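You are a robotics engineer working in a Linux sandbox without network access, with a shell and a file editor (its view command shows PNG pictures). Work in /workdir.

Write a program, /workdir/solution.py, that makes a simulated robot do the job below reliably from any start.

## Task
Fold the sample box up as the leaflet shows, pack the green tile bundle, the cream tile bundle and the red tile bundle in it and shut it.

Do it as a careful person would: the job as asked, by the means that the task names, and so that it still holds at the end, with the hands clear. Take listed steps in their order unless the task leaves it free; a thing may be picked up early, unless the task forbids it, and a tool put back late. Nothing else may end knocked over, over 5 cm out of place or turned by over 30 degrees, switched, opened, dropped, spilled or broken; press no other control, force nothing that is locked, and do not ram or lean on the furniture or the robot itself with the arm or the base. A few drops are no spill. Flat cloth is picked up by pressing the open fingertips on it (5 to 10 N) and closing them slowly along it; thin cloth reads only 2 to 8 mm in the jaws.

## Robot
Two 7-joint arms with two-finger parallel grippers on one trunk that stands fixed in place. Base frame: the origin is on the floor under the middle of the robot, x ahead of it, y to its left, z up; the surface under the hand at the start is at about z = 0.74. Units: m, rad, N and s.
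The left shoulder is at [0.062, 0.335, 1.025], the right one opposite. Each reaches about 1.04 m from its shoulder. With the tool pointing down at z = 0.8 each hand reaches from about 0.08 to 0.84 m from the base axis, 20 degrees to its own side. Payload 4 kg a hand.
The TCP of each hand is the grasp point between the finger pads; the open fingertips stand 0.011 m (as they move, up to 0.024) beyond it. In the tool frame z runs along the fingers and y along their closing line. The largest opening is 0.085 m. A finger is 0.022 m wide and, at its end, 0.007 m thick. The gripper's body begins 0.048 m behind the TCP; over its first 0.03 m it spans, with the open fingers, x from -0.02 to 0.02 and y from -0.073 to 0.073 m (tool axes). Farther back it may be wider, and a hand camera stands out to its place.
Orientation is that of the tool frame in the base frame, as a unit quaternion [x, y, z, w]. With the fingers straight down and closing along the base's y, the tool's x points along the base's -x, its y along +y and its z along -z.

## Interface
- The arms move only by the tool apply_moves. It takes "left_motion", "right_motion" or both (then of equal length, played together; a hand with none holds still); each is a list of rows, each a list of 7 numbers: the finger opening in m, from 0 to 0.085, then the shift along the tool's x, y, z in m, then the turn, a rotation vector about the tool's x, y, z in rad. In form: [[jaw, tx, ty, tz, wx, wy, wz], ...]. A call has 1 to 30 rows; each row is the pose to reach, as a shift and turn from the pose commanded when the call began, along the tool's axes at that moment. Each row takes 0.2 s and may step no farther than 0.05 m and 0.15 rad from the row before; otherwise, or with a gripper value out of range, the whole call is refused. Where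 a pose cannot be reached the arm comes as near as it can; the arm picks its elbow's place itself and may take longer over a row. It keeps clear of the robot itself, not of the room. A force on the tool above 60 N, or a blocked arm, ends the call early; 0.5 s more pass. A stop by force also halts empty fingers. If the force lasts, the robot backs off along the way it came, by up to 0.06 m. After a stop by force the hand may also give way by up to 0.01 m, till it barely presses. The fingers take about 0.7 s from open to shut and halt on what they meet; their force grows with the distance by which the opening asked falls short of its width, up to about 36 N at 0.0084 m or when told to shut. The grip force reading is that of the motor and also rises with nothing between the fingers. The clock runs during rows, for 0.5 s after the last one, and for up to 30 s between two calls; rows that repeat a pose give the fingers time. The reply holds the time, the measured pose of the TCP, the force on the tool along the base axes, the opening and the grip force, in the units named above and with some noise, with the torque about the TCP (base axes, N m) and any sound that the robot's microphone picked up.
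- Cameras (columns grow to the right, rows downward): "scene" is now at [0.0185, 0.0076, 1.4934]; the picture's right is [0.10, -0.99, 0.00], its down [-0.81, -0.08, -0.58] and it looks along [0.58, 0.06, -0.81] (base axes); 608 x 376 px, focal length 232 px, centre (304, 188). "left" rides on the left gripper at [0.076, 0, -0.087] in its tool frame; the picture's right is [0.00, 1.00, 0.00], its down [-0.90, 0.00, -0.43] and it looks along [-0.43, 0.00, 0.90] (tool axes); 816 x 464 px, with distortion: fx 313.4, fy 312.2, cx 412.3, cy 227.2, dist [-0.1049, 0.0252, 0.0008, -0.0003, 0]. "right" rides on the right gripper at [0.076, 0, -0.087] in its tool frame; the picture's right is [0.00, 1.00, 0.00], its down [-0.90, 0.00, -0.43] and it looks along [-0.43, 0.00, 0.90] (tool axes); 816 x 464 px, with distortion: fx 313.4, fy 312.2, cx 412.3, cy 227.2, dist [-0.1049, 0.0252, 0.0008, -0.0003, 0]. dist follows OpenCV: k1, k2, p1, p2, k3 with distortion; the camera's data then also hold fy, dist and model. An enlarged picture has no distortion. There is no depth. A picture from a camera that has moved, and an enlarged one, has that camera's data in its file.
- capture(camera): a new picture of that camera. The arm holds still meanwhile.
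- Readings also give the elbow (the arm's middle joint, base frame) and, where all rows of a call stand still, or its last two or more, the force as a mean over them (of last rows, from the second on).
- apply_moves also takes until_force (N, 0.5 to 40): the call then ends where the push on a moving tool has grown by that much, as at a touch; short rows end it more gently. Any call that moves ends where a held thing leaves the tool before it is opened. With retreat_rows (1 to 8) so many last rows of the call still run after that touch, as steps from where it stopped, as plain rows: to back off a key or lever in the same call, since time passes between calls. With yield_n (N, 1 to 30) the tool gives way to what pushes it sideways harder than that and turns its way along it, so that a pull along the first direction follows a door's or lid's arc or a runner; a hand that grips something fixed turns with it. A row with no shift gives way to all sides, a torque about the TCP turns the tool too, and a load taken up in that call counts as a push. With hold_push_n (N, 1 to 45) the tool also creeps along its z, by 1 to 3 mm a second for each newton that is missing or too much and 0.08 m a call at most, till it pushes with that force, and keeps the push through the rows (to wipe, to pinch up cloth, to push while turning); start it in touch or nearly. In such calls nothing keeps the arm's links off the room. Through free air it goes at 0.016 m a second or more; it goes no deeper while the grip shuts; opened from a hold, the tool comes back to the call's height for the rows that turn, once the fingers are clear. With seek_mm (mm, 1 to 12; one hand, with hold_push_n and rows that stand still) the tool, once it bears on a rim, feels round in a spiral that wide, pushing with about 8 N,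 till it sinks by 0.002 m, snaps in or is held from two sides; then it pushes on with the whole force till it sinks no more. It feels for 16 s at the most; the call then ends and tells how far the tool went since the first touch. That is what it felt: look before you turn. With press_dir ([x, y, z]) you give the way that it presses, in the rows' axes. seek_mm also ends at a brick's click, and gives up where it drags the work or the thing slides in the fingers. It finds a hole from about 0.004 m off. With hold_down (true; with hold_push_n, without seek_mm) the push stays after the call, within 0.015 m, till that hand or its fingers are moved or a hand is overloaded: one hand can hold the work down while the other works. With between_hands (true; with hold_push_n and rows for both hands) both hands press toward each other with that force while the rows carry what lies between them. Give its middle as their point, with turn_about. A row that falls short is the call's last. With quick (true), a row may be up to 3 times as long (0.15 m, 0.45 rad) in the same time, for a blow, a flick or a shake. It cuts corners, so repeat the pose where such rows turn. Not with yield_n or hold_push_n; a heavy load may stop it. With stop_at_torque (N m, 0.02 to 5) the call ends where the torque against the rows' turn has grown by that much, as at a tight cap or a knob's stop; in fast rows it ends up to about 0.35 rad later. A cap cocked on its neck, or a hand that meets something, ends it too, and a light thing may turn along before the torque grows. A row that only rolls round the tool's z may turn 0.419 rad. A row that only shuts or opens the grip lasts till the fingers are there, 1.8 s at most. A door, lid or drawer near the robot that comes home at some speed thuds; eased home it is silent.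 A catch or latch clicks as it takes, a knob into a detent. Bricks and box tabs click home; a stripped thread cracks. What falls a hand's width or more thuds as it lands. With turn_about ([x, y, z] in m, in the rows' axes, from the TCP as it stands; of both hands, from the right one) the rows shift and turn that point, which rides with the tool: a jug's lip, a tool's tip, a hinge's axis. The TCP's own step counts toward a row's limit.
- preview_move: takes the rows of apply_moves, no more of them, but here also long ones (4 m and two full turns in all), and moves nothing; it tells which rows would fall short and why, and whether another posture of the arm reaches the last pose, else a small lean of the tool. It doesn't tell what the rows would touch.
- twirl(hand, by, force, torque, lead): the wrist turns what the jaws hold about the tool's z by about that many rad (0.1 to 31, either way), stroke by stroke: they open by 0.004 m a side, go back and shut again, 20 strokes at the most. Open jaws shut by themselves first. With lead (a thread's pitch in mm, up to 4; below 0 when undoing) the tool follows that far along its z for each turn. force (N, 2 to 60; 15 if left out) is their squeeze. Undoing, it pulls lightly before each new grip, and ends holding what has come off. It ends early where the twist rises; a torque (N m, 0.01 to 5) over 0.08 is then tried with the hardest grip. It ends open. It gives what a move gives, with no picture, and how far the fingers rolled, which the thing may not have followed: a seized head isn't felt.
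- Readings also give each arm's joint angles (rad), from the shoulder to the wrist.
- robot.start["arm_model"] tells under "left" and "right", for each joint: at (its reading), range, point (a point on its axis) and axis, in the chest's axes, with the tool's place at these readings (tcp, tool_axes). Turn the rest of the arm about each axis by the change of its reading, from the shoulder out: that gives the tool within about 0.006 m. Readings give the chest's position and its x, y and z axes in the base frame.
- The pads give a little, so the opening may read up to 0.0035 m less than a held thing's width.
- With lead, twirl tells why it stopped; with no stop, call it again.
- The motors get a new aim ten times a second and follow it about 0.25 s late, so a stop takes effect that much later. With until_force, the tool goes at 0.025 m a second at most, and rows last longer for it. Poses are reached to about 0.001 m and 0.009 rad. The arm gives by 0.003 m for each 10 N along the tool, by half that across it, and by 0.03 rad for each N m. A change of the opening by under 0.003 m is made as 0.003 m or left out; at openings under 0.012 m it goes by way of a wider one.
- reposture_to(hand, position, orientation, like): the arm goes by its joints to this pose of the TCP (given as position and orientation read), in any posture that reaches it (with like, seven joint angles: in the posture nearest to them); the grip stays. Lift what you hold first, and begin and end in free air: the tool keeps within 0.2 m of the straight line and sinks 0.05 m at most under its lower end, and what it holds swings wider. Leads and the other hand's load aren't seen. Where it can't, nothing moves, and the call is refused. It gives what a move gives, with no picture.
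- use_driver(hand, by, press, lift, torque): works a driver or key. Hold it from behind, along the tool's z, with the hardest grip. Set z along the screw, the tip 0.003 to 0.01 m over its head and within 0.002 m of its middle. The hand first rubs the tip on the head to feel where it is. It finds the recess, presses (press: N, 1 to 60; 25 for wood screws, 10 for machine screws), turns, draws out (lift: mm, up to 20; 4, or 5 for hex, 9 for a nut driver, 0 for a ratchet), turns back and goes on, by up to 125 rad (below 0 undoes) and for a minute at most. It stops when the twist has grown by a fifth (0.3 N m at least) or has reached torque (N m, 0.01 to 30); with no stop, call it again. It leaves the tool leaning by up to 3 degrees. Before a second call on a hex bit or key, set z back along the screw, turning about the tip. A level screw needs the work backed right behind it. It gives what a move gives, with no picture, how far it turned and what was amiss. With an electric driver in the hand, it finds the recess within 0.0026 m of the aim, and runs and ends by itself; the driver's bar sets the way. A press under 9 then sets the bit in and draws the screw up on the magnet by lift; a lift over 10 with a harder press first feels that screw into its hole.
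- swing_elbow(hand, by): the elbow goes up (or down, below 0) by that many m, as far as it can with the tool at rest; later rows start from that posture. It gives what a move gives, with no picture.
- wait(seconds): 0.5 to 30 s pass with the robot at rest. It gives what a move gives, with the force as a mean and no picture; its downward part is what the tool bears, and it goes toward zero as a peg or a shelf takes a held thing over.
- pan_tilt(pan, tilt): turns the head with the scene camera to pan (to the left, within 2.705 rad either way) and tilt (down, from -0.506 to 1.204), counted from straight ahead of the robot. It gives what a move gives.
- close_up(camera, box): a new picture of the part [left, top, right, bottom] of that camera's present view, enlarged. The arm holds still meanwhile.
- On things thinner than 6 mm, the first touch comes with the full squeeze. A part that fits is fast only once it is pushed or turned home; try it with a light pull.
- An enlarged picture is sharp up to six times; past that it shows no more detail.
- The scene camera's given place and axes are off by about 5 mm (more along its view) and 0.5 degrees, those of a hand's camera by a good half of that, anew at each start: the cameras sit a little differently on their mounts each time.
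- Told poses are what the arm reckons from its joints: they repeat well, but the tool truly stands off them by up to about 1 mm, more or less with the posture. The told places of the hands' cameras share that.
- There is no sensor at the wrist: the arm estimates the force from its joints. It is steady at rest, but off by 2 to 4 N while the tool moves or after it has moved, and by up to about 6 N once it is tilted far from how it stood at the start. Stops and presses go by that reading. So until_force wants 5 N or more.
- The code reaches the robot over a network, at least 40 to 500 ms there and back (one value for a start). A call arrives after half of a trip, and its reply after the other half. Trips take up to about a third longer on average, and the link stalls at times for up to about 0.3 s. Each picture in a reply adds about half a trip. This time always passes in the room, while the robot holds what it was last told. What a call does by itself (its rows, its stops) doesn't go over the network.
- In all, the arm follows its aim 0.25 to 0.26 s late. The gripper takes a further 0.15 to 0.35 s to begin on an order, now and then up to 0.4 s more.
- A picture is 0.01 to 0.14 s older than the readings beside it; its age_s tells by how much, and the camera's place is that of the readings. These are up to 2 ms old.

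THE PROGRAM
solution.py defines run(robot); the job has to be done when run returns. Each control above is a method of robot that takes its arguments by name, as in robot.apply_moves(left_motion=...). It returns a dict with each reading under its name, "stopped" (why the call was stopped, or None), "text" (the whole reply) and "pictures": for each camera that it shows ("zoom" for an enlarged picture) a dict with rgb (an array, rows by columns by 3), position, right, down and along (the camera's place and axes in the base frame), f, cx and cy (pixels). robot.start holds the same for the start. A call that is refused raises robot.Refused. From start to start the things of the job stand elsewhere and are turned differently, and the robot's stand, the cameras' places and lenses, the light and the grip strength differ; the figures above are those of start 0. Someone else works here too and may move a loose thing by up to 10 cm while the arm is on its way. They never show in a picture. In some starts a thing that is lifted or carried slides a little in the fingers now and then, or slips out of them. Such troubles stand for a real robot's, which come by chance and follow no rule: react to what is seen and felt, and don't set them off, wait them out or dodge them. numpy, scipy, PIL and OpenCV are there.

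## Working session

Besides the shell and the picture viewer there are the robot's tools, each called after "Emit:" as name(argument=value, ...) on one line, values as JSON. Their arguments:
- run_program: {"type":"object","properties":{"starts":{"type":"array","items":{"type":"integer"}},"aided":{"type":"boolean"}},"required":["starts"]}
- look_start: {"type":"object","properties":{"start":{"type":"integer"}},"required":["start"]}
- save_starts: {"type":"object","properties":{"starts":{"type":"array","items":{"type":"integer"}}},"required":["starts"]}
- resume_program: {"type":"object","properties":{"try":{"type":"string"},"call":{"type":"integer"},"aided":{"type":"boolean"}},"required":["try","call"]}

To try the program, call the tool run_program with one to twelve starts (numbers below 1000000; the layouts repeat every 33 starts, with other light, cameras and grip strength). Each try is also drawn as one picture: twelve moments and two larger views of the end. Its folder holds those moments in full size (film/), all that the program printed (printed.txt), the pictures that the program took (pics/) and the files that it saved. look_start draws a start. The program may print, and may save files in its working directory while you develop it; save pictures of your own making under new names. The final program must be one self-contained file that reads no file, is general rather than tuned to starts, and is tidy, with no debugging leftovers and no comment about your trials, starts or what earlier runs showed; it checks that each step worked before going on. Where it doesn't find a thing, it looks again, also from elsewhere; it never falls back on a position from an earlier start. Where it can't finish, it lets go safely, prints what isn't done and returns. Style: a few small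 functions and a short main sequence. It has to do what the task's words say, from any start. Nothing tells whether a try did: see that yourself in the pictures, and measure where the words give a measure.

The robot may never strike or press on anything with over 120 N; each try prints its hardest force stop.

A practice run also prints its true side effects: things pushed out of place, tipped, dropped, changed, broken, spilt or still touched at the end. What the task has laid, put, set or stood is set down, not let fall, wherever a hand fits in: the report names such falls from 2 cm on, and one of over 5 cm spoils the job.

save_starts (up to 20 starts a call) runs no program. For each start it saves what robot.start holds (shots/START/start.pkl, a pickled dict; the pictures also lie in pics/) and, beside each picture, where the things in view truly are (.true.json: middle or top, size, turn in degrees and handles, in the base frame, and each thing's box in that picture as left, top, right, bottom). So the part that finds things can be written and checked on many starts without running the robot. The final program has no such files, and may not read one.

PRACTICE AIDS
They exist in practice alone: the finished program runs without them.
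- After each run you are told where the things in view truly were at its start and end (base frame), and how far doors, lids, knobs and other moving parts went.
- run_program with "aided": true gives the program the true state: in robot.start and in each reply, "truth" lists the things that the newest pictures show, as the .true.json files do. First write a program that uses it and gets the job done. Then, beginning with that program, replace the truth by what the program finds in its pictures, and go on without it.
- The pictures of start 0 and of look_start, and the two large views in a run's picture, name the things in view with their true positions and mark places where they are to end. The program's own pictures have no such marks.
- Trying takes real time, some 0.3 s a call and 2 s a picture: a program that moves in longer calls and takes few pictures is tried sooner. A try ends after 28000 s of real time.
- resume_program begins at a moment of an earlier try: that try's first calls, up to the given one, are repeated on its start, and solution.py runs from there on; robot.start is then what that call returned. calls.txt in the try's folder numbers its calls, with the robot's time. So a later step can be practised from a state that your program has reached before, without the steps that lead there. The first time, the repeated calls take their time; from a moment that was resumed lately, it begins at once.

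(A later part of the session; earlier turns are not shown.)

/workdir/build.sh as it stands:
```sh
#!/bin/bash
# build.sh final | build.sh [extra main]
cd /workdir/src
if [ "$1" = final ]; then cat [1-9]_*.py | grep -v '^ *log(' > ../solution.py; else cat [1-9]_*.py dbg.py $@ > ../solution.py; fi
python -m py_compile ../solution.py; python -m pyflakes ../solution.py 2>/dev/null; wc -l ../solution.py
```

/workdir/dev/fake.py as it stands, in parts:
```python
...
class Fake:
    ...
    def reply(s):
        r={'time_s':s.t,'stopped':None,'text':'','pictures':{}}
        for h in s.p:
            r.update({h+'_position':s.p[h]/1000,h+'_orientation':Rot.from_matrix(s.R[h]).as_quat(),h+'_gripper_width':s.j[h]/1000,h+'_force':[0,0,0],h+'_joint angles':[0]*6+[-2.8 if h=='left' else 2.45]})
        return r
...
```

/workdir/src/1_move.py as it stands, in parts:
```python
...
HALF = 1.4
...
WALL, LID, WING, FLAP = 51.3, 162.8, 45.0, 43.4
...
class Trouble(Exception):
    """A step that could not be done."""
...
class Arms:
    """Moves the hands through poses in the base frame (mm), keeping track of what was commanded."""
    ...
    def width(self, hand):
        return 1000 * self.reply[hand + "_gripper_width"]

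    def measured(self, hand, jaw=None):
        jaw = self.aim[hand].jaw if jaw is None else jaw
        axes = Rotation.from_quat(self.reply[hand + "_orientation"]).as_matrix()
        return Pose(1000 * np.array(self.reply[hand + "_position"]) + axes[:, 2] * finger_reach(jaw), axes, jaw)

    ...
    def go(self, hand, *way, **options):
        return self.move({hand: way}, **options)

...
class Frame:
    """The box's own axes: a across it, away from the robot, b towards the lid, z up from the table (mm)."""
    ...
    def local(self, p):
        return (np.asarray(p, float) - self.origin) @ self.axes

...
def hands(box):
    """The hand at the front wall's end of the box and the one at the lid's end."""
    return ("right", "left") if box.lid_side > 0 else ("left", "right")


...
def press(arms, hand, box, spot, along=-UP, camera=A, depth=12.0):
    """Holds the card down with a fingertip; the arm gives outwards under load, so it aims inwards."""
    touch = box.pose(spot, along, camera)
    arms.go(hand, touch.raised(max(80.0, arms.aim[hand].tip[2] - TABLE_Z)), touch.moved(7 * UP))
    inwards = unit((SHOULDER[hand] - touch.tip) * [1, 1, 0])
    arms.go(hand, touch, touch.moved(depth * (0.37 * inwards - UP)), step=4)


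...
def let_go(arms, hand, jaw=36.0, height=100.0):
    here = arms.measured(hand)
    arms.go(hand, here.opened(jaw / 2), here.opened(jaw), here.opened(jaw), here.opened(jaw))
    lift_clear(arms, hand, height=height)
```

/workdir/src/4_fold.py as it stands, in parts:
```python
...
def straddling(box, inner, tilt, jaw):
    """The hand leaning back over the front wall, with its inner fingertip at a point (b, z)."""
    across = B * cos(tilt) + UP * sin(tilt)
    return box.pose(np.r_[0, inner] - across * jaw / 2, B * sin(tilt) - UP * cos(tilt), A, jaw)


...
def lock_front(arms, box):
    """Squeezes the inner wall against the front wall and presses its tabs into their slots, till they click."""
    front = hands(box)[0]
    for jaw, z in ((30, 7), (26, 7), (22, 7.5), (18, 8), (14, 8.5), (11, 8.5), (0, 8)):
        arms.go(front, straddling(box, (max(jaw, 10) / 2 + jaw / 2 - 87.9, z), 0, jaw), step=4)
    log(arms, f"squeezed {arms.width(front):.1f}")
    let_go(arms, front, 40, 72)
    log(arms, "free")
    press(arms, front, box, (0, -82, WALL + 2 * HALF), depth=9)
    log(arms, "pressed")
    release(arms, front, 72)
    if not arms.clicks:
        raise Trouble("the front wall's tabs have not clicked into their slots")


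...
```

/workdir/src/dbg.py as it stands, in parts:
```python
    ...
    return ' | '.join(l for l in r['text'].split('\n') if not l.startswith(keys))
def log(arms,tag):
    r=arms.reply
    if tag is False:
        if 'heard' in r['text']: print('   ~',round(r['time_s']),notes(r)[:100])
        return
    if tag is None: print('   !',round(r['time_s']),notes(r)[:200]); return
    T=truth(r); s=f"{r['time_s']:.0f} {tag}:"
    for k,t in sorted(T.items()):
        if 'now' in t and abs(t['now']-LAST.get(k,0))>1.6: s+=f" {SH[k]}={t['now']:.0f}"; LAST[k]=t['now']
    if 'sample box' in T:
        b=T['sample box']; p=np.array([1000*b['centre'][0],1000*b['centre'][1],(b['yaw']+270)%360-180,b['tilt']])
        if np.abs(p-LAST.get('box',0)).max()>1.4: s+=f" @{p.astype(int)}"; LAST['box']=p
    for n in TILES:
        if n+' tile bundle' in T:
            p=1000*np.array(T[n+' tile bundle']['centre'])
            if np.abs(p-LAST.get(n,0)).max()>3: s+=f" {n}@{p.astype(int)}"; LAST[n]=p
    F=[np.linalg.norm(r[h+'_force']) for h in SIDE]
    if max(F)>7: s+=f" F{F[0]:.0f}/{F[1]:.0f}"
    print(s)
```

View /workdir/runs/035_start7/film.png

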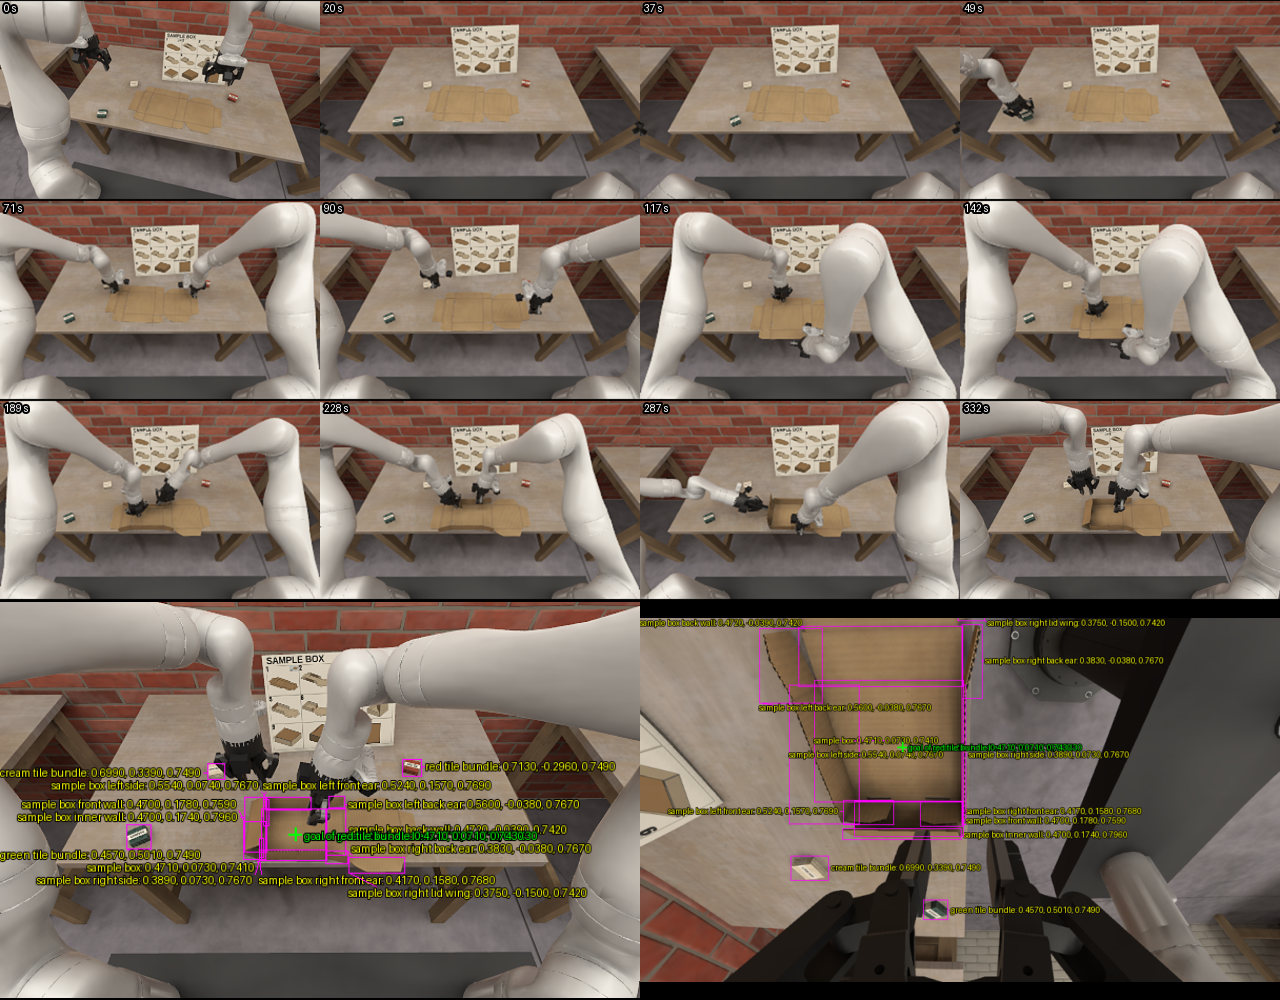

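```bash
cd /workdir; mkdir -p exp; cat > src/x1.py <<'EOF'
def run(robot):
    arms=Arms(robot); box=Frame(471,70,-np.pi/2); front,back=hands(box)
    arms.aim[back]=arms.measured(back,0); arms.aim[front]=arms.measured(front,0)
    print(robot.start['text'])
    for k in range(4):
        arms.go(front, straddling(box,(5-87.9,8),0,0)); 
        log(arms,f"w{arms.width(front):.1f} g{arms.reply[front+'_grip_force']:.0f} {box.local(arms.measured(front).tip)} {arms.reply[front+'_force']}")
EOF
./build.sh x1.py
```

```text
1185 ../solution.py
```

Emit:
resume_program(try="035_start7", call=134, aided=true)

```text
start 7: the program ran to its end; ended at 318 s after 4 calls; force stops 0; side effects: sb box front is still touched; sb box inner is still touched; sb box right side is still touched; picture: runs/036_start7/film.png
truly, at the start (base frame, m): sample box middle [0.57, 0.118, 0.741], turned 177.0 degrees; green tile bundle middle [0.436, 0.445, 0.749], turned -169.0 degrees; sample box inside top [0.57, 0.116, 0.743], turned 177.0 degrees; cream tile bundle middle [0.699, 0.339, 0.749], turned 15.0 degrees; red tile bundle middle [0.713, -0.296, 0.749], turned 161.0 degrees; sample box lid middle [0.558, -0.101, 0.741], turned to 0.0 degrees (shut 90.0, open 0.0); sample box right lid wing middle [0.461, -0.099, 0.741], turned to 0.0 degrees (shut 90.0, open 0.0); sample box lid flap middle [0.552, -0.204, 0.741], turned to 0.0 degrees (shut 90.0, open 0.0); sample box left lid wing middle [0.654, -0.11, 0.741], turned to 0.0 degrees (shut 90.0, open 0.0); sample box back wall middle [0.564, 0.006, 0.741], turned to -0.0 degrees (shut 90.0, open 0.0); sample box right back ear middle [0.457, 0.012, 0.741], turned to 0.0 degrees (shut 90.0, open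 0.0); sample box left back ear middle [0.671, 0.0, 0.741], turned to 0.0 degrees (shut 90.0, open 0.0); sample box inner wall middle [0.579, 0.287, 0.741], turned to -0.0 degrees (shut 90.0, open 0.0); sample box right front ear middle [0.469, 0.236, 0.741], turned to -0.0 degrees (shut 90.0, open 0.0); sample box wall top middle [0.578, 0.259, 0.741], turned to -0.0 degrees (shut 90.0, open 0.0); sample box front wall middle [0.576, 0.23, 0.741], turned to -0.0 degrees (shut 90.0, open 0.0)
truly, at the end (base frame, m): sample box middle [0.471, 0.072, 0.741], turned 180.0 degrees; green tile bundle middle [0.457, 0.501, 0.749], turned -150.0 degrees; sample box inside top [0.471, 0.07, 0.743], turned 180.0 degrees; cream tile bundle middle [0.699, 0.339, 0.749], turned 15.0 degrees; red tile bundle middle [0.713, -0.296, 0.749], turned 161.0 degrees; sample box inner wall middle [0.471, 0.152, 0.769], turned to 109.1 degrees (shut 90.0, open 0.0); sample box front wall middle [0.471, 0.158, 0.767], turned to 90.3 degrees (shut 90.0, open 0.0); sample box wall top middle [0.471, 0.155, 0.794], turned to 71.1 degrees (shut 90.0, open 0.0); sample box left front ear middle [0.524, 0.155, 0.768], turned to 89.8 degrees (shut 90.0, open 0.0); sample box right front ear middle [0.419, 0.155, 0.767], turned to 89.8 degrees (shut 90.0, open 0.0); sample box right back ear middle [0.383, -0.039, 0.767], turned to -13.0 degrees (shut 90.0, open 0.0); sample box right side middle [0.39, 0.072, 0.767], turned to 89.9 degrees (shut 90.0, open 0.0); sample box back wall middle [0.471, -0.04, 0.742], turned to 1.0 degrees (shut 90.0, open 0.0); sample box left side middle [0.553, 0.072, 0.767], turned to 88.4 degrees (shut 90.0, open 0.0); sample box right lid wing middle [0.374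, -0.151, 0.742], turned to 0.0 degrees (shut 90.0, open 0.0); sample box left back ear middle [0.559, -0.039, 0.767], turned to -12.0 degrees (shut 90.0, open 0.0)
truly, parts that move: sample box lid turns from 90 (shut) to 0 (open) degrees: 0 at the start, -1.1 to 0.3 on the way, -1.1 at the end; sample box right lid wing turns from 90 (shut) to 0 (open) degrees: 0 at the start, 0 to 0 on the way, 0 at the end; sample box lid flap turns from 90 (shut) to 0 (open) degrees: 0 at the start, 0 to 0 on the way, 0 at the end; sample box left lid wing turns from 90 (shut) to 0 (open) degrees: 0 at the start, 0 to 1.4 on the way, 1.3 at the end; sample box back wall turns from 90 (shut) to 0 (open) degrees: -0 at the start, -0 to 15.4 on the way, 1 at the end; sample box right back ear turns from 90 (shut) to 0 (open) degrees: 0 at the start, -27.9 to 0 on the way, -13 at the end; sample box left back ear turns from 90 (shut) to 0 (open) degrees: 0 at the start, -26.7 to 0.1 on the way, -12 at the end; sample box inner wall turns from 90 (shut) to 0 (open) degrees: -0 at the start, -0 to 109.9 on the way, 109.1 at the end
time_s: 313.2
left_position: [0.4715, 0.1531, 0.7735]
left_orientation: [1.0, 0.001, 0.001, 0.003]
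left_force: [-0.8, 0.7, 3.8]
left_moment: [-0.34, -0.12, -0.11]
left_gripper_width: 0.0177
left_grip_force: 15.2
left_joint angles: [0.339, 0.71, -0.093, 1.847, 0.103, 0.585, -0.497]
left_elbow: [0.32, 0.2441, 1.3441]
right_position: [0.3902, 0.0149, 0.7805]
right_orientation: [0.703, -0.701, -0.084, -0.087]
right_force: [1.5, -0.2, 3.6]
right_moment: [0.37, 0.11, 0.21]
right_gripper_width: 0.0029
right_grip_force: 17.9
right_joint angles: [0.684, 0.682, 0.0, 1.922, -0.469, 0.421, -1.833]
right_elbow: [0.2691, -0.1661, 1.351]
left joints allow a turn about the tool's z of: [4.538, -3.665]
chest position: [-0.0001, -0.0001, 1.0248]
chest axes: [[1.0, 0.0, 0.0001], [0.0, 1.0, 0.0], [-0.0001, 0.0, 1.0]]
head pan, tilt: [0.002, 0.92]
314 w17.7 g14 [  0.5 -82.9   9.5] [-1.5, 1.1, 7.4]: FW=89 IW=93 LBE=-12 LFE=90 LS=88 RBE=-13 RFE=90 RS=90 WT=76 @[471  74 -90   0] green@[457 501 749] cream@[699 339 749] red@[ 713 -296  749] F8/4
316 w9.1 g22 [  1.  -84.8   9.3] [-0.8, 3.7, 9.3]: IW=110 WT=70 @[471  72 -90   0] F10/4
317 w9.1 g23 [  1.  -84.7   9.2] [-0.7, 3.1, 5.9]:
318 w9.1 g23 [  1.  -84.7   9.2] [-0.5, 3.5, 8.7]: F9/4
```

```bash
cd /workdir; python - <<'EOF'
import re
p='src/4_fold.py'; s=open(p).read()
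old=s[s.index('    for jaw, z in ((30, 7), (26, 7)'):s.index('    let_go(arms, front, 40, 72)')]
new='''    for jaw, z in ((30, 7), (26, 7), (22, 7.5), (18, 8), (14, 8.5), (11, 8.5)):
        arms.go(front, straddling(box, (jaw - 87.9, z), 0, jaw), step=4)
    for _ in range(5):
        arms.go(front, *[straddling(box, (-82.9, 8), 0, 0)] * 4)
        log(arms, f"squeezed {arms.width(front):.1f}")
        if arms.width(front) < 11:
            break
    else:
        raise Trouble("the inner wall does not come up against the front wall")
'''
s=s.replace(old,new); open(p,'w').write(s)
p='src/dbg.py'; s=open(p).read()
s=s.replace("def log(arms,tag):","LOGF=[]\ndef say(*a):\n    if not LOGF: LOGF.append(open('log.txt','w'))\n    print(*a,file=LOGF[0],flush=True)\ndef log(arms,tag):")
s=s.replace("print('   ~'","say('   ~'").replace("print('   !'","say('   !'").replace("    print(s)","    say(s)")
open(p,'w').write(s)
EOF
./build.sh; nproc
```

```text
1188 ../solution.py
2
```

Emit:
run_program(starts=[7,2,15], aided=true)

```text
start 7: the program ran to its end; ended at 671 s after 251 calls; force stops 0; side effects: none; picture: runs/037_start7/film.png
truly, at the start (base frame, m): sample box middle [0.57, 0.118, 0.741], turned 177.0 degrees; green tile bundle middle [0.436, 0.445, 0.749], turned -169.0 degrees; sample box inside top [0.57, 0.116, 0.743], turned 177.0 degrees; cream tile bundle middle [0.699, 0.339, 0.749], turned 15.0 degrees; red tile bundle middle [0.713, -0.296, 0.749], turned 161.0 degrees; sample box lid middle [0.558, -0.101, 0.741], turned to 0.0 degrees (shut 90.0, open 0.0); sample box right lid wing middle [0.461, -0.099, 0.741], turned to 0.0 degrees (shut 90.0, open 0.0); sample box lid flap middle [0.552, -0.204, 0.741],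 turned to 0.0 degrees (shut 90.0, open 0.0); sample box left lid wing middle [0.654, -0.11, 0.741], turned to 0.0 degrees (shut 90.0, open 0.0); sample box back wall middle [0.564, 0.006, 0.741], turned to -0.0 degrees (shut 90.0, open 0.0); sample box right back ear middle [0.457, 0.012, 0.741], turned to 0.0 degrees (shut 90.0, open 0.0); sample box left back ear middle [0.671, 0.0, 0.741], turned to 0.0 degrees (shut 90.0, open 0.0); sample box inner wall middle [0.579, 0.287, 0.741], turned to -0.0 degrees (shut 90.0, open 0.0); sample box right front ear middle [0.469, 0.236, 0.741], turned to -0.0 degrees (shut 90.0, open 0.0); sample box wall top middle [0.578, 0.259, 0.741], turned to -0.0 degrees (shut 90.0, open 0.0); sample box front wall middle [0.576, 0.23, 0.741], turned to -0.0 degrees (shut 90.0, open 0.0)
truly, at the end (base frame, m): sample box middle [0.474, 0.072, 0.741], turned -180.0 degrees; green tile bundle middle [0.504, 0.091, 0.752], turned -180.0 degrees; sample box inside top [0.474, 0.071, 0.743], turned -180.0 degrees; cream tile bundle middle [0.444, 0.091, 0.752], turned 1.0 degrees
truly, parts that move: sample box lid turns from 90 (shut) to 0 (open) degrees: 0 at the start, -2.2 to 92.9 on the way, 92.9 at the end; sample box right lid wing turns from 90 (shut) to 0 (open) degrees: 0 at the start, -0.3 to 160.1 on the way, 94.6 at the end; sample box lid flap turns from 90 (shut) to 0 (open) degrees: 0 at the start, 0 to 101.9 on the way, 86.9 at the end; sample box left lid wing turns from 90 (shut) to 0 (open) degrees: 0 at the start, 0 to 157.6 on the way, 93.8 at the end; sample box back wall turns from 90 (shut) to 0 (open) degrees: -0 at the start, -0 to 90.5 on the way, 87.7 at the end; sample box right back ear turns from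 90 (shut) to 0 (open) degrees: 0 at the start, -28.1 to 145.9 on the way, 89.5 at the end; sample box left back ear turns from 90 (shut) to 0 (open) degrees: 0 at the start, -27.8 to 145.1 on the way, 89.4 at the end; sample box inner wall turns from 90 (shut) to 0 (open) degrees: -0 at the start, -0 to 109.1 on the way, 93.7 at the end
The box is folded, packed and shut.

start 2: the program ran to its end; ended at 664 s after 254 calls; force stops 0; side effects: none; picture: runs/037_start2/film.png
truly, at the start (base frame, m): sample box middle [0.612, 0.021, 0.741], turned 45.0 degrees; green tile bundle middle [0.724, 0.412, 0.749], turned -120.0 degrees; sample box inside top [0.61, 0.022, 0.743], turned 45.0 degrees; cream tile bundle middle [0.886, 0.205, 0.749], turned -5.0 degrees; red tile bundle middle [0.734, -0.358, 0.749], turned -16.0 degrees; sample box left front ear middle [0.615, -0.134, 0.741], turned to -0.0 degrees (shut 90.0, open 0.0); sample box left side middle [0.535, -0.054, 0.741], turned to 0.0 degrees (shut 90.0, open 0.0); sample box right lid wing middle [0.524, 0.248, 0.741], turned to 0.0 degrees (shut 90.0, open 0.0); sample box lid middle [0.457, 0.177, 0.741], turned to -0.0 degrees (shut 90.0, open 0.0); sample box lid flap middle [0.385, 0.25, 0.741], turned to -0.0 degrees (shut 90.0, open 0.0); sample box left back ear middle [0.457, 0.025, 0.741], turned to 0.0 degrees (shut 90.0, open 0.0); sample box right back ear middle [0.609, 0.176, 0.741], turned to 0.0 degrees (shut 90.0, open 0.0); sample box front wall middle [0.691, -0.059, 0.741], turned to -0.0 degrees (shut 90.0, open 0.0); sample box wall top middle [0.711, -0.079, 0.741], turned to -0.0 degrees (shut 90.0, open 0.0); sample box back wall middle [0.533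, 0.101, 0.741], turned to -0.0 degrees (shut 90.0, open 0.0); sample box left lid wing middle [0.386, 0.111, 0.741], turned to 0.0 degrees (shut 90.0, open 0.0)
truly, at the end (base frame, m): sample box middle [0.522, -0.072, 0.741], turned 0.0 degrees; green tile bundle middle [0.55, -0.09, 0.752], turned -90.0 degrees; sample box inside top [0.522, -0.07, 0.743], turned 0.0 degrees; cream tile bundle middle [0.49, -0.09, 0.752], turned 0.0 degrees
truly, parts that move: sample box left front ear turns from 90 (shut) to 0 (open) degrees: -0 at the start, -27.9 to 144.9 on the way, 89.6 at the end; sample box left side turns from 90 (shut) to 0 (open) degrees: 0 at the start, 0 to 146.5 on the way, 89.5 at the end; sample box right lid wing turns from 90 (shut) to 0 (open) degrees: 0 at the start, -0.2 to 158 on the way, 94 at the end; sample box lid turns from 90 (shut) to 0 (open) degrees: -0 at the start, -2.2 to 94.2 on the way, 94.2 at the end; sample box lid flap turns from 90 (shut) to 0 (open) degrees: -0 at the start, -0 to 99.6 on the way, 85.5 at the end; sample box left back ear turns from 90 (shut) to 0 (open) degrees: 0 at the start, -27.9 to 146.3 on the way, 89.4 at the end; sample box right back ear turns from 90 (shut) to 0 (open) degrees: 0 at the start, -27.3 to 145.9 on the way, 89.5 at the end; sample box front wall turns from 90 (shut) to 0 (open) degrees: -0 at the start, -0.2 to 90.6 on the way, 89.5 at the end
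The box is folded, packed and shut.

start 15: the program ran to its end; ended at 619 s after 254 calls; force stops 0; side effects: none; picture: runs/037_start15/film.png
truly, at the start (base frame, m): sample box middle [0.543, -0.088, 0.741], turned 150.0 degrees; green tile bundle middle [0.507, 0.207, 0.749], turned -96.0 degrees; sample box inside top [0.542, -0.09, 0.743], turned 150.0 degrees; cream tile bundle middle [0.588, 0.288, 0.749], turned -66.0 degrees; red tile bundle middle [0.598, -0.533, 0.749], turned 40.0 degrees; sample box right front ear middle [0.507, 0.063, 0.741], turned to -0.0 degrees (shut 90.0, open 0.0); sample box inner wall middle [0.628, 0.058, 0.741], turned to -0.0 degrees (shut 90.0, open 0.0); sample box wall top middle [0.614, 0.034, 0.741], turned to -0.0 degrees (shut 90.0, open 0.0); sample box front wall middle [0.599, 0.009, 0.741], turned to -0.0 degrees (shut 90.0, open 0.0); sample box back wall middle [0.487, -0.186, 0.741], turned to -0.0 degrees (shut 90.0, open 0.0); sample box lid middle [0.433, -0.278, 0.741], turned to 0.0 degrees (shut 90.0, open 0.0); sample box left back ear middle [0.58, -0.239, 0.741], turned to 0.0 degrees (shut 90.0, open 0.0); sample box right side middle [0.45, -0.035, 0.741], turned to -0.0 degrees (shut 90.0, open 0.0); sample box left lid wing middle [0.515, -0.33, 0.741], turned to 0.0 degrees (shut 90.0, open 0.0); sample box right back ear middle [0.394, -0.132, 0.741], turned to 0.0 degrees (shut 90.0, open 0.0); sample box right lid wing middle [0.348, -0.233, 0.741], turned to 0.0 degrees (shut 90.0, open 0.0)
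truly, at the end (base frame, m): sample box middle [0.419, 0.07, 0.741], turned 180.0 degrees; green tile bundle middle [0.448, 0.089, 0.752], turned -90.0 degrees; sample box inside top [0.419, 0.069, 0.743], turned 180.0 degrees; cream tile bundle middle [0.387, 0.089, 0.752], turned -90.0 degrees; red tile bundle middle [0.417, 0.026, 0.752], turned 180.0 degrees; sample box lid flap middle [0.417, -0.241, 0.772], turned to 55.4 degrees (shut 90.0, open 0.0)
truly, parts that move: sample box right front ear turns from 90 (shut) to 0 (open) degrees: -0 at the start, -27.9 to 146.6 on the way, 89.6 at the end; sample box inner wall turns from 90 (shut) to 0 (open) degrees: -0 at the start, -0 to 108.9 on the way, 94.4 at the end; sample box wall top turns from 90 (shut) to 0 (open) degrees: -0 at the start, -0.1 to 98.1 on the way, 84.7 at the end; sample box front wall turns from 90 (shut) to 0 (open) degrees: -0 at the start, -0 to 90.5 on the way, 89.5 at the end; sample box back wall turns from 90 (shut) to 0 (open) degrees: -0 at the start, -0 to 16.9 on the way, 3.9 at the end; sample box lid turns from 90 (shut) to 0 (open) degrees: 0 at the start, -2.7 to 12 on the way, -0.8 at the end; sample box left back ear turns from 90 (shut) to 0 (open) degrees: 0 at the start, -32.2 to 144.1 on the way, 85.3 at the end; sample box right side turns from 90 (shut) to 0 (open) degrees: -0 at the start, -0.1 to 146.8 on the way, 89.6 at the end
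Stopped because can't find the red tile bundle. Not done: packing the tile bundles, shutting the lid.
```

```bash
cd /workdir; tail -n +28 runs/037_start7/log.txt | cut -c1-170; echo; tail -n +18 runs/037_start15/log.txt | cut -c1-200
```

```text
258 lowered: FW=16 IW=7 RS=82 WT=8 @[473  73 -90   1]
263 raised: FW=86 IW=3 RFE=89 WT=4
269 top: FW=91 IW=11 LFE=92 RS=90 WT=76 @[474  70 -91   0]
   ! 273 stopped in row 2 (left hand): the held thing left the tool; the commanded pose is now the measured one
280 drooped: IW=47 LFE=90 LS=90 WT=98 @[474  72 -91   0]
290 squeezed 17.7: IW=93 WT=76 @[473  74 -90   0]
291 squeezed 17.2: IW=95
293 squeezed 16.9: WT=75
295 squeezed 9.1: IW=109 WT=71
298 free: IW=100 WT=79
   ~ 301 heard: click, click
301 pressed: IW=96 WT=84 F16/4
308 pinched front wall 9.6: WT=86
330 ear over: LBE=144 @[473  71 -90   0]
333 ear: LBE=85
350 ear over: RBE=146
353 ear: RBE=87
356 lifted:
363 lowered: LID=4
369 raised: LID=12 FL=2
385 back wall: LID=-0 F7/2
391 pinched wing 2.9:
402 wing: LW=50
410 pinched wing 2.9:
421 wing: RW=50
428 pinched flap 3.1: FL=0
440 flap: LID=-2 FL=56
456 over: BW=3 IW=94 LW=156 LID=0 @[472  70 -90   3] F14/5
474 wing: LW=94 F14/1
483 over: RW=160 F14/5
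500 wing: RW=96 F14/2
509 survey edge 377.0 None {'green': array([493.5, 518.2,   0.2]), 'cream': array([709. , 341. ,   0.3]), 'red': array([ 725.5, -299.2,    1.2])}: @[472  70 -90   0]
513 green [487.5 517.    0.2] 0.21:
518 grasped 48.1:
530 green [501.9  91.2   0. ] 0.12: green@[503  90 752]
534 cream [699.2 340.    0.3] 0.38:
539 grasped 48.1:
551 cream [442.9  91.    0. ] 0.40: cream@[443  90 752]
561 red [ 708.2 -294.2    1.2] 0.16:
566 grasped 48.1:
582 red [471.4  28.5   0. ] 0.10: red@[472  37 752]
600 pinched wing 2.9:
620 lid raised: @[473  72 -90   0]
629 lid up: BW=72 LID=5
636 lid over: BW=90 LBE=90 LID=54 RBE=90
643 flap bent: BW=85 LID=68 FL=99
645 flap in: LID=79 FL=102
649 lid 85 short 1.6: BW=88 LID=85 FL=93
650 lid 93 short 2.0: LID=92 FL=88
670 shut, slope 0.0:

109 blank [416.6  74. ] -90.6 1.00 edge 329.0:
122 felt 1.8: F18/5
128 up: BW=17 FW=2 LS=54 RS=9 @[454  72 -93  55] F23/4
140 far side started: BW=3 LS=22 RS=1 @[420  71 -91   0]
148 felt 4.3: F22/4
158 over: FW=0 RBE=-17 RFE=-17 RS=143 F22/20
174 side: RBE=-13 RFE=-13 RS=87 F22/2
188 over: LBE=-17 LFE=-17 LS=143 F22/17
204 side: LBE=-15 LFE=-15 LS=88 F22/2
216 pinched side 2.8: LS=90 @[418  70 -90   0]
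234 ear over: LFE=144
237 ear: LFE=85
244 pinched side 2.8: LS=88 RS=90
261 ear over: RFE=146
264 ear: RFE=86
267 lifted: RS=63 @[413  70 -90  19]
274 lowered: FW=16 IW=7 RS=82 WT=8 @[418  70 -90   0]
280 raised: FW=84 IW=3 LFE=89 LS=87 RFE=88 WT=4 @[420  69 -91   0]
285 top: FW=90 IW=10 LFE=94 RFE=90 RS=90 WT=75
292 drooped: IW=50 LFE=90 LS=90 WT=98
308 squeezed 9.2: IW=109 WT=72
311 free: IW=102 WT=76 @[418  71 -90   0]
   ~ 314 heard: click, click
314 pressed: IW=95 WT=84 F19/4
321 pinched front wall 9.6:
342 ear over: LBE=144 @[418  69 -90   0]
345 ear: LBE=86
362 ear over: RBE=147
365 ear: RBE=88
367 lifted:
374 lowered: LID=3 F9/3
380 raised: LID=12 FL=2
396 back wall: LID=-0 F7/3
402 pinched wing 2.8:
412 wing: LW=50
419 pinched wing 2.8:
430 wing: RW=50
436 pinched flap 2.8: FL=0
448 flap: LID=-2 FL=56
463 over: LW=158 LID=0 @[419  70 -90   4] F13/4
480 wing: LW=95 F13/1
489 over: RW=160 F13/5
506 wing: RW=96 F14/2
515 survey edge 329.0 None {'green': array([667.8, 223.2,  -0.1]), 'cream': array([586.2, 296.8,   0.4]), 'red': array([ 597.2, -524.5,    0.7])}: @[419  70 -90   0]
520 green [669.  215.5  -0.1] 0.19:
525 grasped 48.0:
535 green [446.3  88.8  -0. ] 0.11: green@[448  89 752]
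538 cream [587.2 288.8   0.4] 0.39:
544 grasped 48.0:
556 cream [385.1  89.    0. ] 0.40: cream@[387  89 752]
563 red [ 601.8 -534.8    0.7] 0.19:
568 grasped 48.0:
584 red [417.3  30.2   0. ] 0.03: red@[417  26 752]
590 survey edge 329.0 None {'green': array([446.3,  88.8,  -0. ]), 'cream': array([385.1,  89. ,   0. ]), 'red': array([417.1,  31. ,   0. ])}:
594 survey edge 329.0 None {'green': array([446.3,  88.8,  -0. ]), 'cream': array([385.1,  89. ,   0. ]), 'red': array([417.1,  31. ,   0. ])}:
596 survey edge 329.0 None {'green': array([446.3,  88.8,  -0. ]), 'cream': array([385.1,  89. ,   0. ]), 'red': array([417.1,  31. ,   0. ])}:
605 survey edge 329.0 None {'green': array([446.3,  88.8,  -0. ]), 'cream': array([385.1,  89. ,   0. ]), 'red': array([417.1,  31. ,   0. ])}:
607 survey edge 329.0 None {'green': array([446.3,  88.8,  -0. ]), 'cream': array([385.1,  89. ,   0. ]), 'red': array([417.1,  31. ,   0. ])}:
```

View /workdir/runs/037_start7/film.png

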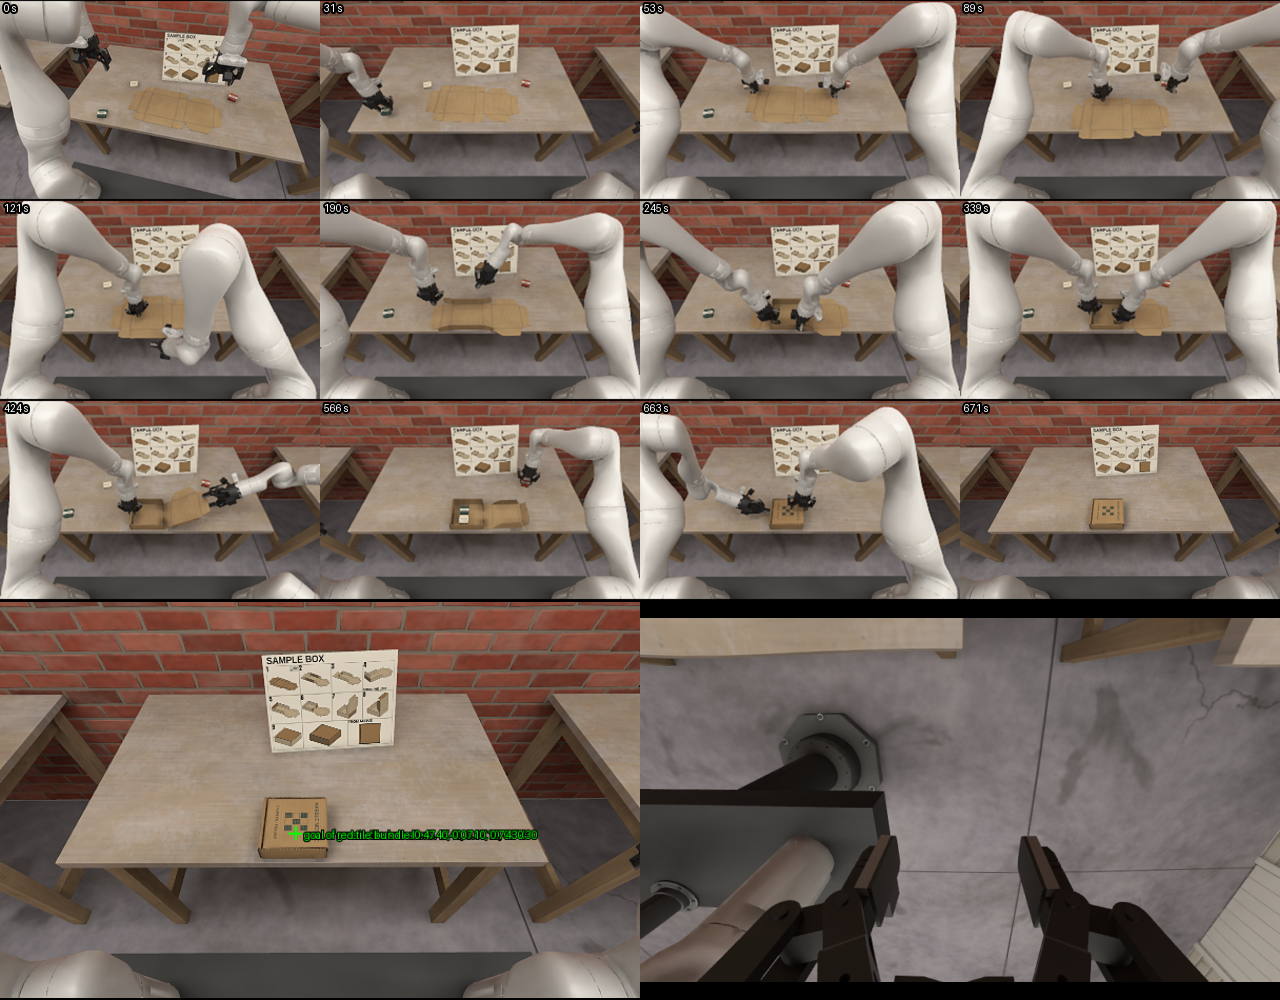

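```bash
cd /workdir; ls runs/037_start15/pics | grep png | tr '\n' ' '; echo; ls runs/037_start7/pics | grep png | tr '\n' ' '; grep -n "capture" runs/037_start15/calls.txt | tr '\n' ';'; cat dev/util.py; grep -E "green|cream|red|squeez" runs/037_start2/log.txt | cut -c1-150; awk '$2>279 && $2<296' runs/037_start7/calls.txt
```

```text
000_left.png 000_right.png 000_scene.png 006_scene.png 008_left.png 016_left.png 020_scene.png 022_left.png 034_left.png 038_scene.png 042_left.png 043_right.png 053_left.png 054_right.png 058_scene.png 062_left.png 063_right.png 071_left.png 072_right.png 081_left.png 082_right.png 239_scene.png 241_left.png 250_left.png 252_left.png 262_left.png 266_right.png 277_right.png 280_scene.png 282_left.png 284_left.png 288_right.png 290_right.png 
000_left.png 000_right.png 000_scene.png 010_scene.png 012_left.png 024_left.png 027_scene.png 031_left.png 032_right.png 041_left.png 042_right.png 051_left.png 052_right.png 061_left.png 062_right.png 230_scene.png 232_left.png 241_left.png 243_left.png 253_left.png 257_right.png 268_right.png 296_scene.png 297_scene.png 5:5 8.4 s capture;7:7 13.0 s capture;13:13 21.4 s capture;16:16 25.7 s capture;18:18 30.1 s capture;27:27 43.0 s capture;30:30 48.3 s capture;33:33 55.4 s capture;34:34 55.6 s capture;42:42 73.3 s capture;43:43 73.5 s capture;46:46 78.7 s capture;49:49 85.6 s capture;50:50 85.8 s capture;57:57 99.5 s capture;58:58 99.8 s capture;65:65 109.6 s capture;66:66 109.9 s capture;199:199 515.0 s capture;201:201 520.6 s capture;210:210 535.6 s capture;212:212 538.3 s capture;221:221 555.9 s capture;225:225 563.5 s capture;235:235 584.7 s capture;238:238 590.6 s capture;240:240 593.9 s capture;242:242 596.2 s capture;246:246 604.7 s capture;248:248 607.1 s capture;import numpy as np, cv2, json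, glob
from PIL import Image
def load(path):
    path=path.replace('.png','').replace('.json','')
    d=json.load(open(path+'.json')); d['rgb']=np.array(Image.open(path+'.png').convert('RGB')); return d
def project(pic,P):
    A=np.array([pic['right'],pic['down'],pic['along']]); q=(np.asarray(P,float)-pic['position'])@A.T
    x=q[...,0]/q[...,2]; y=q[...,1]/q[...,2]
    if pic.get('dist') is not None:
        k1,k2,p1,p2,k3=pic['dist']; r=x*x+y*y; s=1+k1*r+k2*r*r+k3*r**3
        x,y=x*s+2*p1*x*y+p2*(r+2*x*x),y*s+p1*(r+2*y*y)+2*p2*x*y
    return np.stack([pic['f']*x+pic['cx'],pic.get('fy',pic['f'])*y+pic['cy']],-1)
def rect(pic,o,u,v,ur,vr,res,grid=0.01):
    us=np.arange(ur[0],ur[1],res); vs=np.arange(vr[0],vr[1],res)
    P=np.asarray(o)+us[None,:,None]*np.asarray(u)+vs[:,None,None]*np.asarray(v)
    m=project(pic,P).astype(np.float32)
    im=cv2.remap(pic['rgb'],m[...,0]-.5,m[...,1]-.5,cv2.INTER_CUBIC)
    if grid:
        ov=im.copy()
        for a in np.arange(np.ceil(ur[0]/grid),ur[1]/grid):
            x=int(round((a*grid-ur[0])/res)); cv2.line(ov,(x,0),(x,im.shape[0]),(0,0,255) if a%5 else (255,0,0),1)
            if a%2==0: cv2.putText(im,str(int(round(a*grid*1000))),(x+1,12),0,0.4,(255,255,255),1);cv2.putText(ov,str(int(round(a*grid*1000))),(x+1,12),0,0.4,(255,255,255),1)
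        for a in np.arange(np.ceil(vr[0]/grid),vr[1]/grid):
            y=int(round((a*grid-vr[0])/res)); cv2.line(ov,(0,y),(im.shape[1],y),(0,0,255) if a%5 else (255,0,0),1)
            if a%2==0: cv2.putText(im,str(int(round(a*grid*1000))),(1,y-1),0,0.4,(255,255,255),1);cv2.putText(ov,str(int(round(a*grid*1000))),(1,y-1),0,0.4,(255,255,255),1)
        im=cv2.addWeighted(im,0.75,ov,0.25,0)
    return im
8 survey edge 429.0 [609.9  13.8   2.4] {'green': array([722.5, 399.8,   1. ]), 'cream': array([881.5, 194. ,  -0.1]), 'red': array([ 732.2, -362.2,  
228 lowered: FW=15 IW=7 LS=82 WT=8 @[522 -69  90   1]
   ! 247 stopped in row 1 (right hand): the held thing left the tool; the commanded pose is now the measured one
257 squeezed 9.4: IW=109 WT=71 @[523 -70  90   0]
330 lowered: LID=5
472 survey edge 431.0 None {'green': array([723.2, 400.8,   1. ]), 'cream': array([881.5, 193.8,  -0.1]), 'red': array([ 732.2, -362. ,    1.3])}: @[5
476 green [725.  410.2   1. ] 0.14:
   ! 484 stopped in row 12 (left hand): the held thing left the tool; the commanded pose is now the measured one
484 carry stopped 38.2: green@[696 334 749]
489 green [699.7 300.5   0. ] 0.01:
494 survey edge 431.0 None {'green': array([698. , 324.5,   0. ]), 'cream': array([881.5, 193.8,  -0.1]), 'red': array([ 732.2, -362. ,    1.3])}:
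498 green [699.  333.2   0. ] 0.21:
514 green [549.7 -91.    0. ] 0.11: green@[549 -90 752]
518 cream [888.5 203.8  -0.1] 0.38:
534 cream [726.  243.   -0.1] 0.40: cream@[723 244 749]
550 cream [491.5 -91.    0. ] 0.40: cream@[489 -90 752]
560 red [ 735.8 -358.     1.3] 0.25:
579 red [521.7 -33.8   0. ] 0.10: red@[522 -33 752]
117 279.5 s apply_moves
118 280.8 s apply_moves
119 282.3 s apply_moves
120 283.8 s apply_moves
121 285.3 s apply_moves
122 286.8 s apply_moves
123 288.3 s apply_moves
124 289.9 s apply_moves
125 291.4 s apply_moves
126 293.0 s apply_moves
127 295.1 s apply_moves
```

```bash
cd /workdir; python - <<'EOF'
from PIL import Image
fs=['037_start15/pics/250_left','037_start15/pics/277_right','037_start7/pics/257_right','037_start7/pics/268_right']
im=Image.new('RGB',(1632,928))
for k,f in enumerate(fs): im.paste(Image.open(f'runs/{f}.png'),(816*(k%2),464*(k//2)))
im.save('/tmp/a.png')
EOF
```

```text
(no output)
```

View /tmp/a.png

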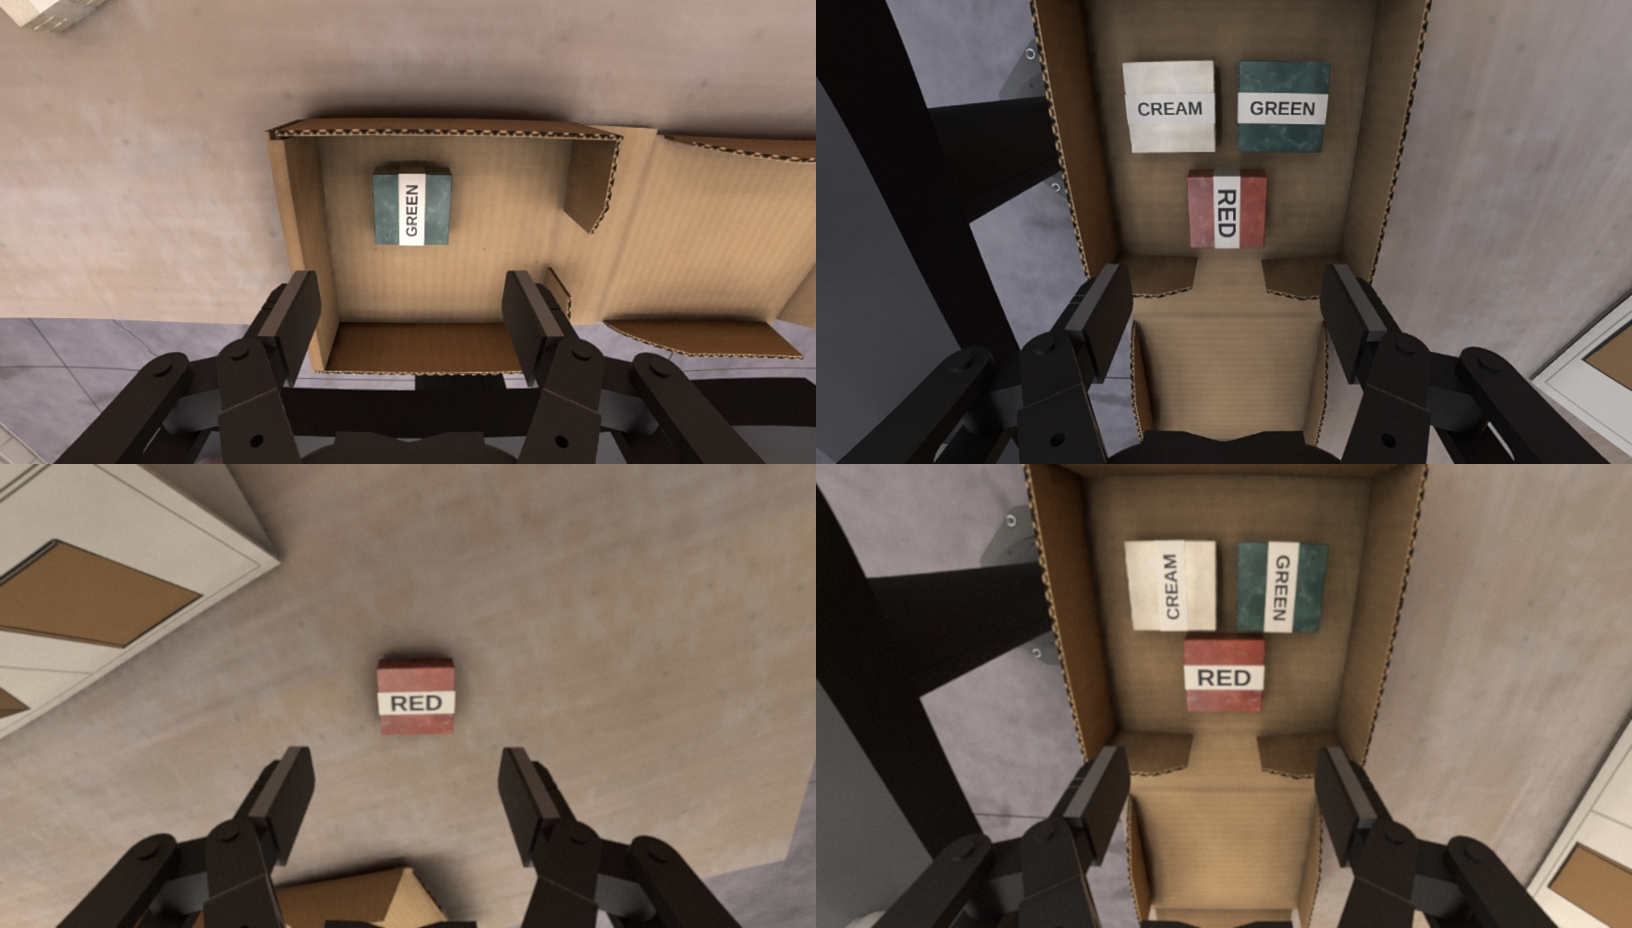

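```bash
cd /workdir; cat > src/x1.py <<'EOF'
def run(robot):
    arms=Arms(robot); box=Frame(473,70,-np.pi/2); front,back=hands(box)
    arms.aim[back]=arms.measured(back,0); arms.aim[front]=arms.measured(front,30)
    def L(t): log(arms,f"{t} w{arms.width(front):.1f} g{arms.reply[front+'_grip_force']:.0f} {box.local(arms.measured(front).tip)} {arms.reply[front+'_force']}")
    L('start')
    for jaw, z, tilt in ((30, 7,0), (26, 7,0), (22, 7.5,1), (18, 8.5,3), (14, 9.5,5), (11, 10,7)):
        arms.go(front, straddling(box, (jaw - 87.9, z), tilt, jaw), step=4); L(jaw)
    for tilt in (8,0,0):
        arms.go(front, *[straddling(box, (-82.9, 9), tilt, 0)] * 4); L(tilt)
    let_go(arms, front, 40, 72); L('free')
    press(arms, front, box, (0, -82, WALL + 2 * HALF), depth=9); L('pressed')
EOF
./build.sh x1.py
```

```text
1199 ../solution.py
```

Emit:
resume_program(try="037_start7", call=117, aided=true)

```text
start 7: the program ran to its end; ended at 301 s after 13 calls; force stops 0; side effects: sb box roll is still touched; sb box right side is still touched; picture: runs/038_start7/film.png
truly, at the start (base frame, m): sample box middle [0.57, 0.118, 0.741], turned 177.0 degrees; green tile bundle middle [0.436, 0.445, 0.749], turned -169.0 degrees; sample box inside top [0.57, 0.116, 0.743], turned 177.0 degrees; cream tile bundle middle [0.699, 0.339, 0.749], turned 15.0 degrees; red tile bundle middle [0.713, -0.296, 0.749], turned 161.0 degrees; sample box lid middle [0.558, -0.101, 0.741], turned to 0.0 degrees (shut 90.0, open 0.0); sample box right lid wing middle [0.461, -0.099, 0.741], turned to 0.0 degrees (shut 90.0, open 0.0); sample box lid flap middle [0.552, -0.204, 0.741], turned to 0.0 degrees (shut 90.0, open 0.0); sample box left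 lid wing middle [0.654, -0.11, 0.741], turned to 0.0 degrees (shut 90.0, open 0.0); sample box back wall middle [0.564, 0.006, 0.741], turned to -0.0 degrees (shut 90.0, open 0.0); sample box right back ear middle [0.457, 0.012, 0.741], turned to 0.0 degrees (shut 90.0, open 0.0); sample box left back ear middle [0.671, 0.0, 0.741], turned to 0.0 degrees (shut 90.0, open 0.0); sample box inner wall middle [0.579, 0.287, 0.741], turned to -0.0 degrees (shut 90.0, open 0.0); sample box right front ear middle [0.469, 0.236, 0.741], turned to -0.0 degrees (shut 90.0, open 0.0); sample box wall top middle [0.578, 0.259, 0.741], turned to -0.0 degrees (shut 90.0, open 0.0); sample box front wall middle [0.576, 0.23, 0.741], turned to -0.0 degrees (shut 90.0, open 0.0)
truly, at the end (base frame, m): sample box middle [0.472, 0.074, 0.741], turned -180.0 degrees; green tile bundle middle [0.487, 0.516, 0.749], turned -169.0 degrees; sample box inside top [0.472, 0.072, 0.743], turned -180.0 degrees; cream tile bundle middle [0.699, 0.339, 0.749], turned 15.0 degrees; red tile bundle middle [0.713, -0.296, 0.749], turned 161.0 degrees; sample box wall top middle [0.472, 0.157, 0.793], turned to 88.4 degrees (shut 90.0, open 0.0); sample box inner wall middle [0.472, 0.154, 0.767], turned to 90.8 degrees (shut 90.0, open 0.0); sample box front wall middle [0.472, 0.161, 0.767], turned to 89.7 degrees (shut 90.0, open 0.0); sample box right back ear middle [0.385, -0.037, 0.767], turned to -13.2 degrees (shut 90.0, open 0.0); sample box right side middle [0.391, 0.074, 0.767], turned to 89.7 degrees (shut 90.0, open 0.0); sample box left front ear middle [0.524, 0.158, 0.767], turned to 89.6 degrees (shut 90.0, open 0.0); sample box right front ear middle [0.419, 0.157, 0.767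], turned to 89.6 degrees (shut 90.0, open 0.0); sample box back wall middle [0.473, -0.038, 0.742], turned to 1.2 degrees (shut 90.0, open 0.0); sample box left side middle [0.554, 0.075, 0.767], turned to 89.1 degrees (shut 90.0, open 0.0); sample box right lid wing middle [0.377, -0.149, 0.743], turned to -0.0 degrees (shut 90.0, open 0.0); sample box left back ear middle [0.561, -0.036, 0.767], turned to -12.7 degrees (shut 90.0, open 0.0)
truly, parts that move: sample box lid turns from 90 (shut) to 0 (open) degrees: 0 at the start, -1.2 to 0.2 on the way, -1.2 at the end; sample box right lid wing turns from 90 (shut) to 0 (open) degrees: 0 at the start, 0 to 0 on the way, -0 at the end; sample box lid flap turns from 90 (shut) to 0 (open) degrees: 0 at the start, 0 to 0 on the way, 0 at the end; sample box left lid wing turns from 90 (shut) to 0 (open) degrees: 0 at the start, 0 to 1.4 on the way, 1.3 at the end; sample box back wall turns from 90 (shut) to 0 (open) degrees: -0 at the start, -0 to 15.6 on the way, 1.2 at the end; sample box right back ear turns from 90 (shut) to 0 (open) degrees: 0 at the start, -28.1 to 0 on the way, -13.2 at the end; sample box left back ear turns from 90 (shut) to 0 (open) degrees: 0 at the start, -27.8 to 0.1 on the way, -12.7 at the end; sample box inner wall turns from 90 (shut) to 0 (open) degrees: -0 at the start, -0 to 108.8 on the way, 90.8 at the end
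```

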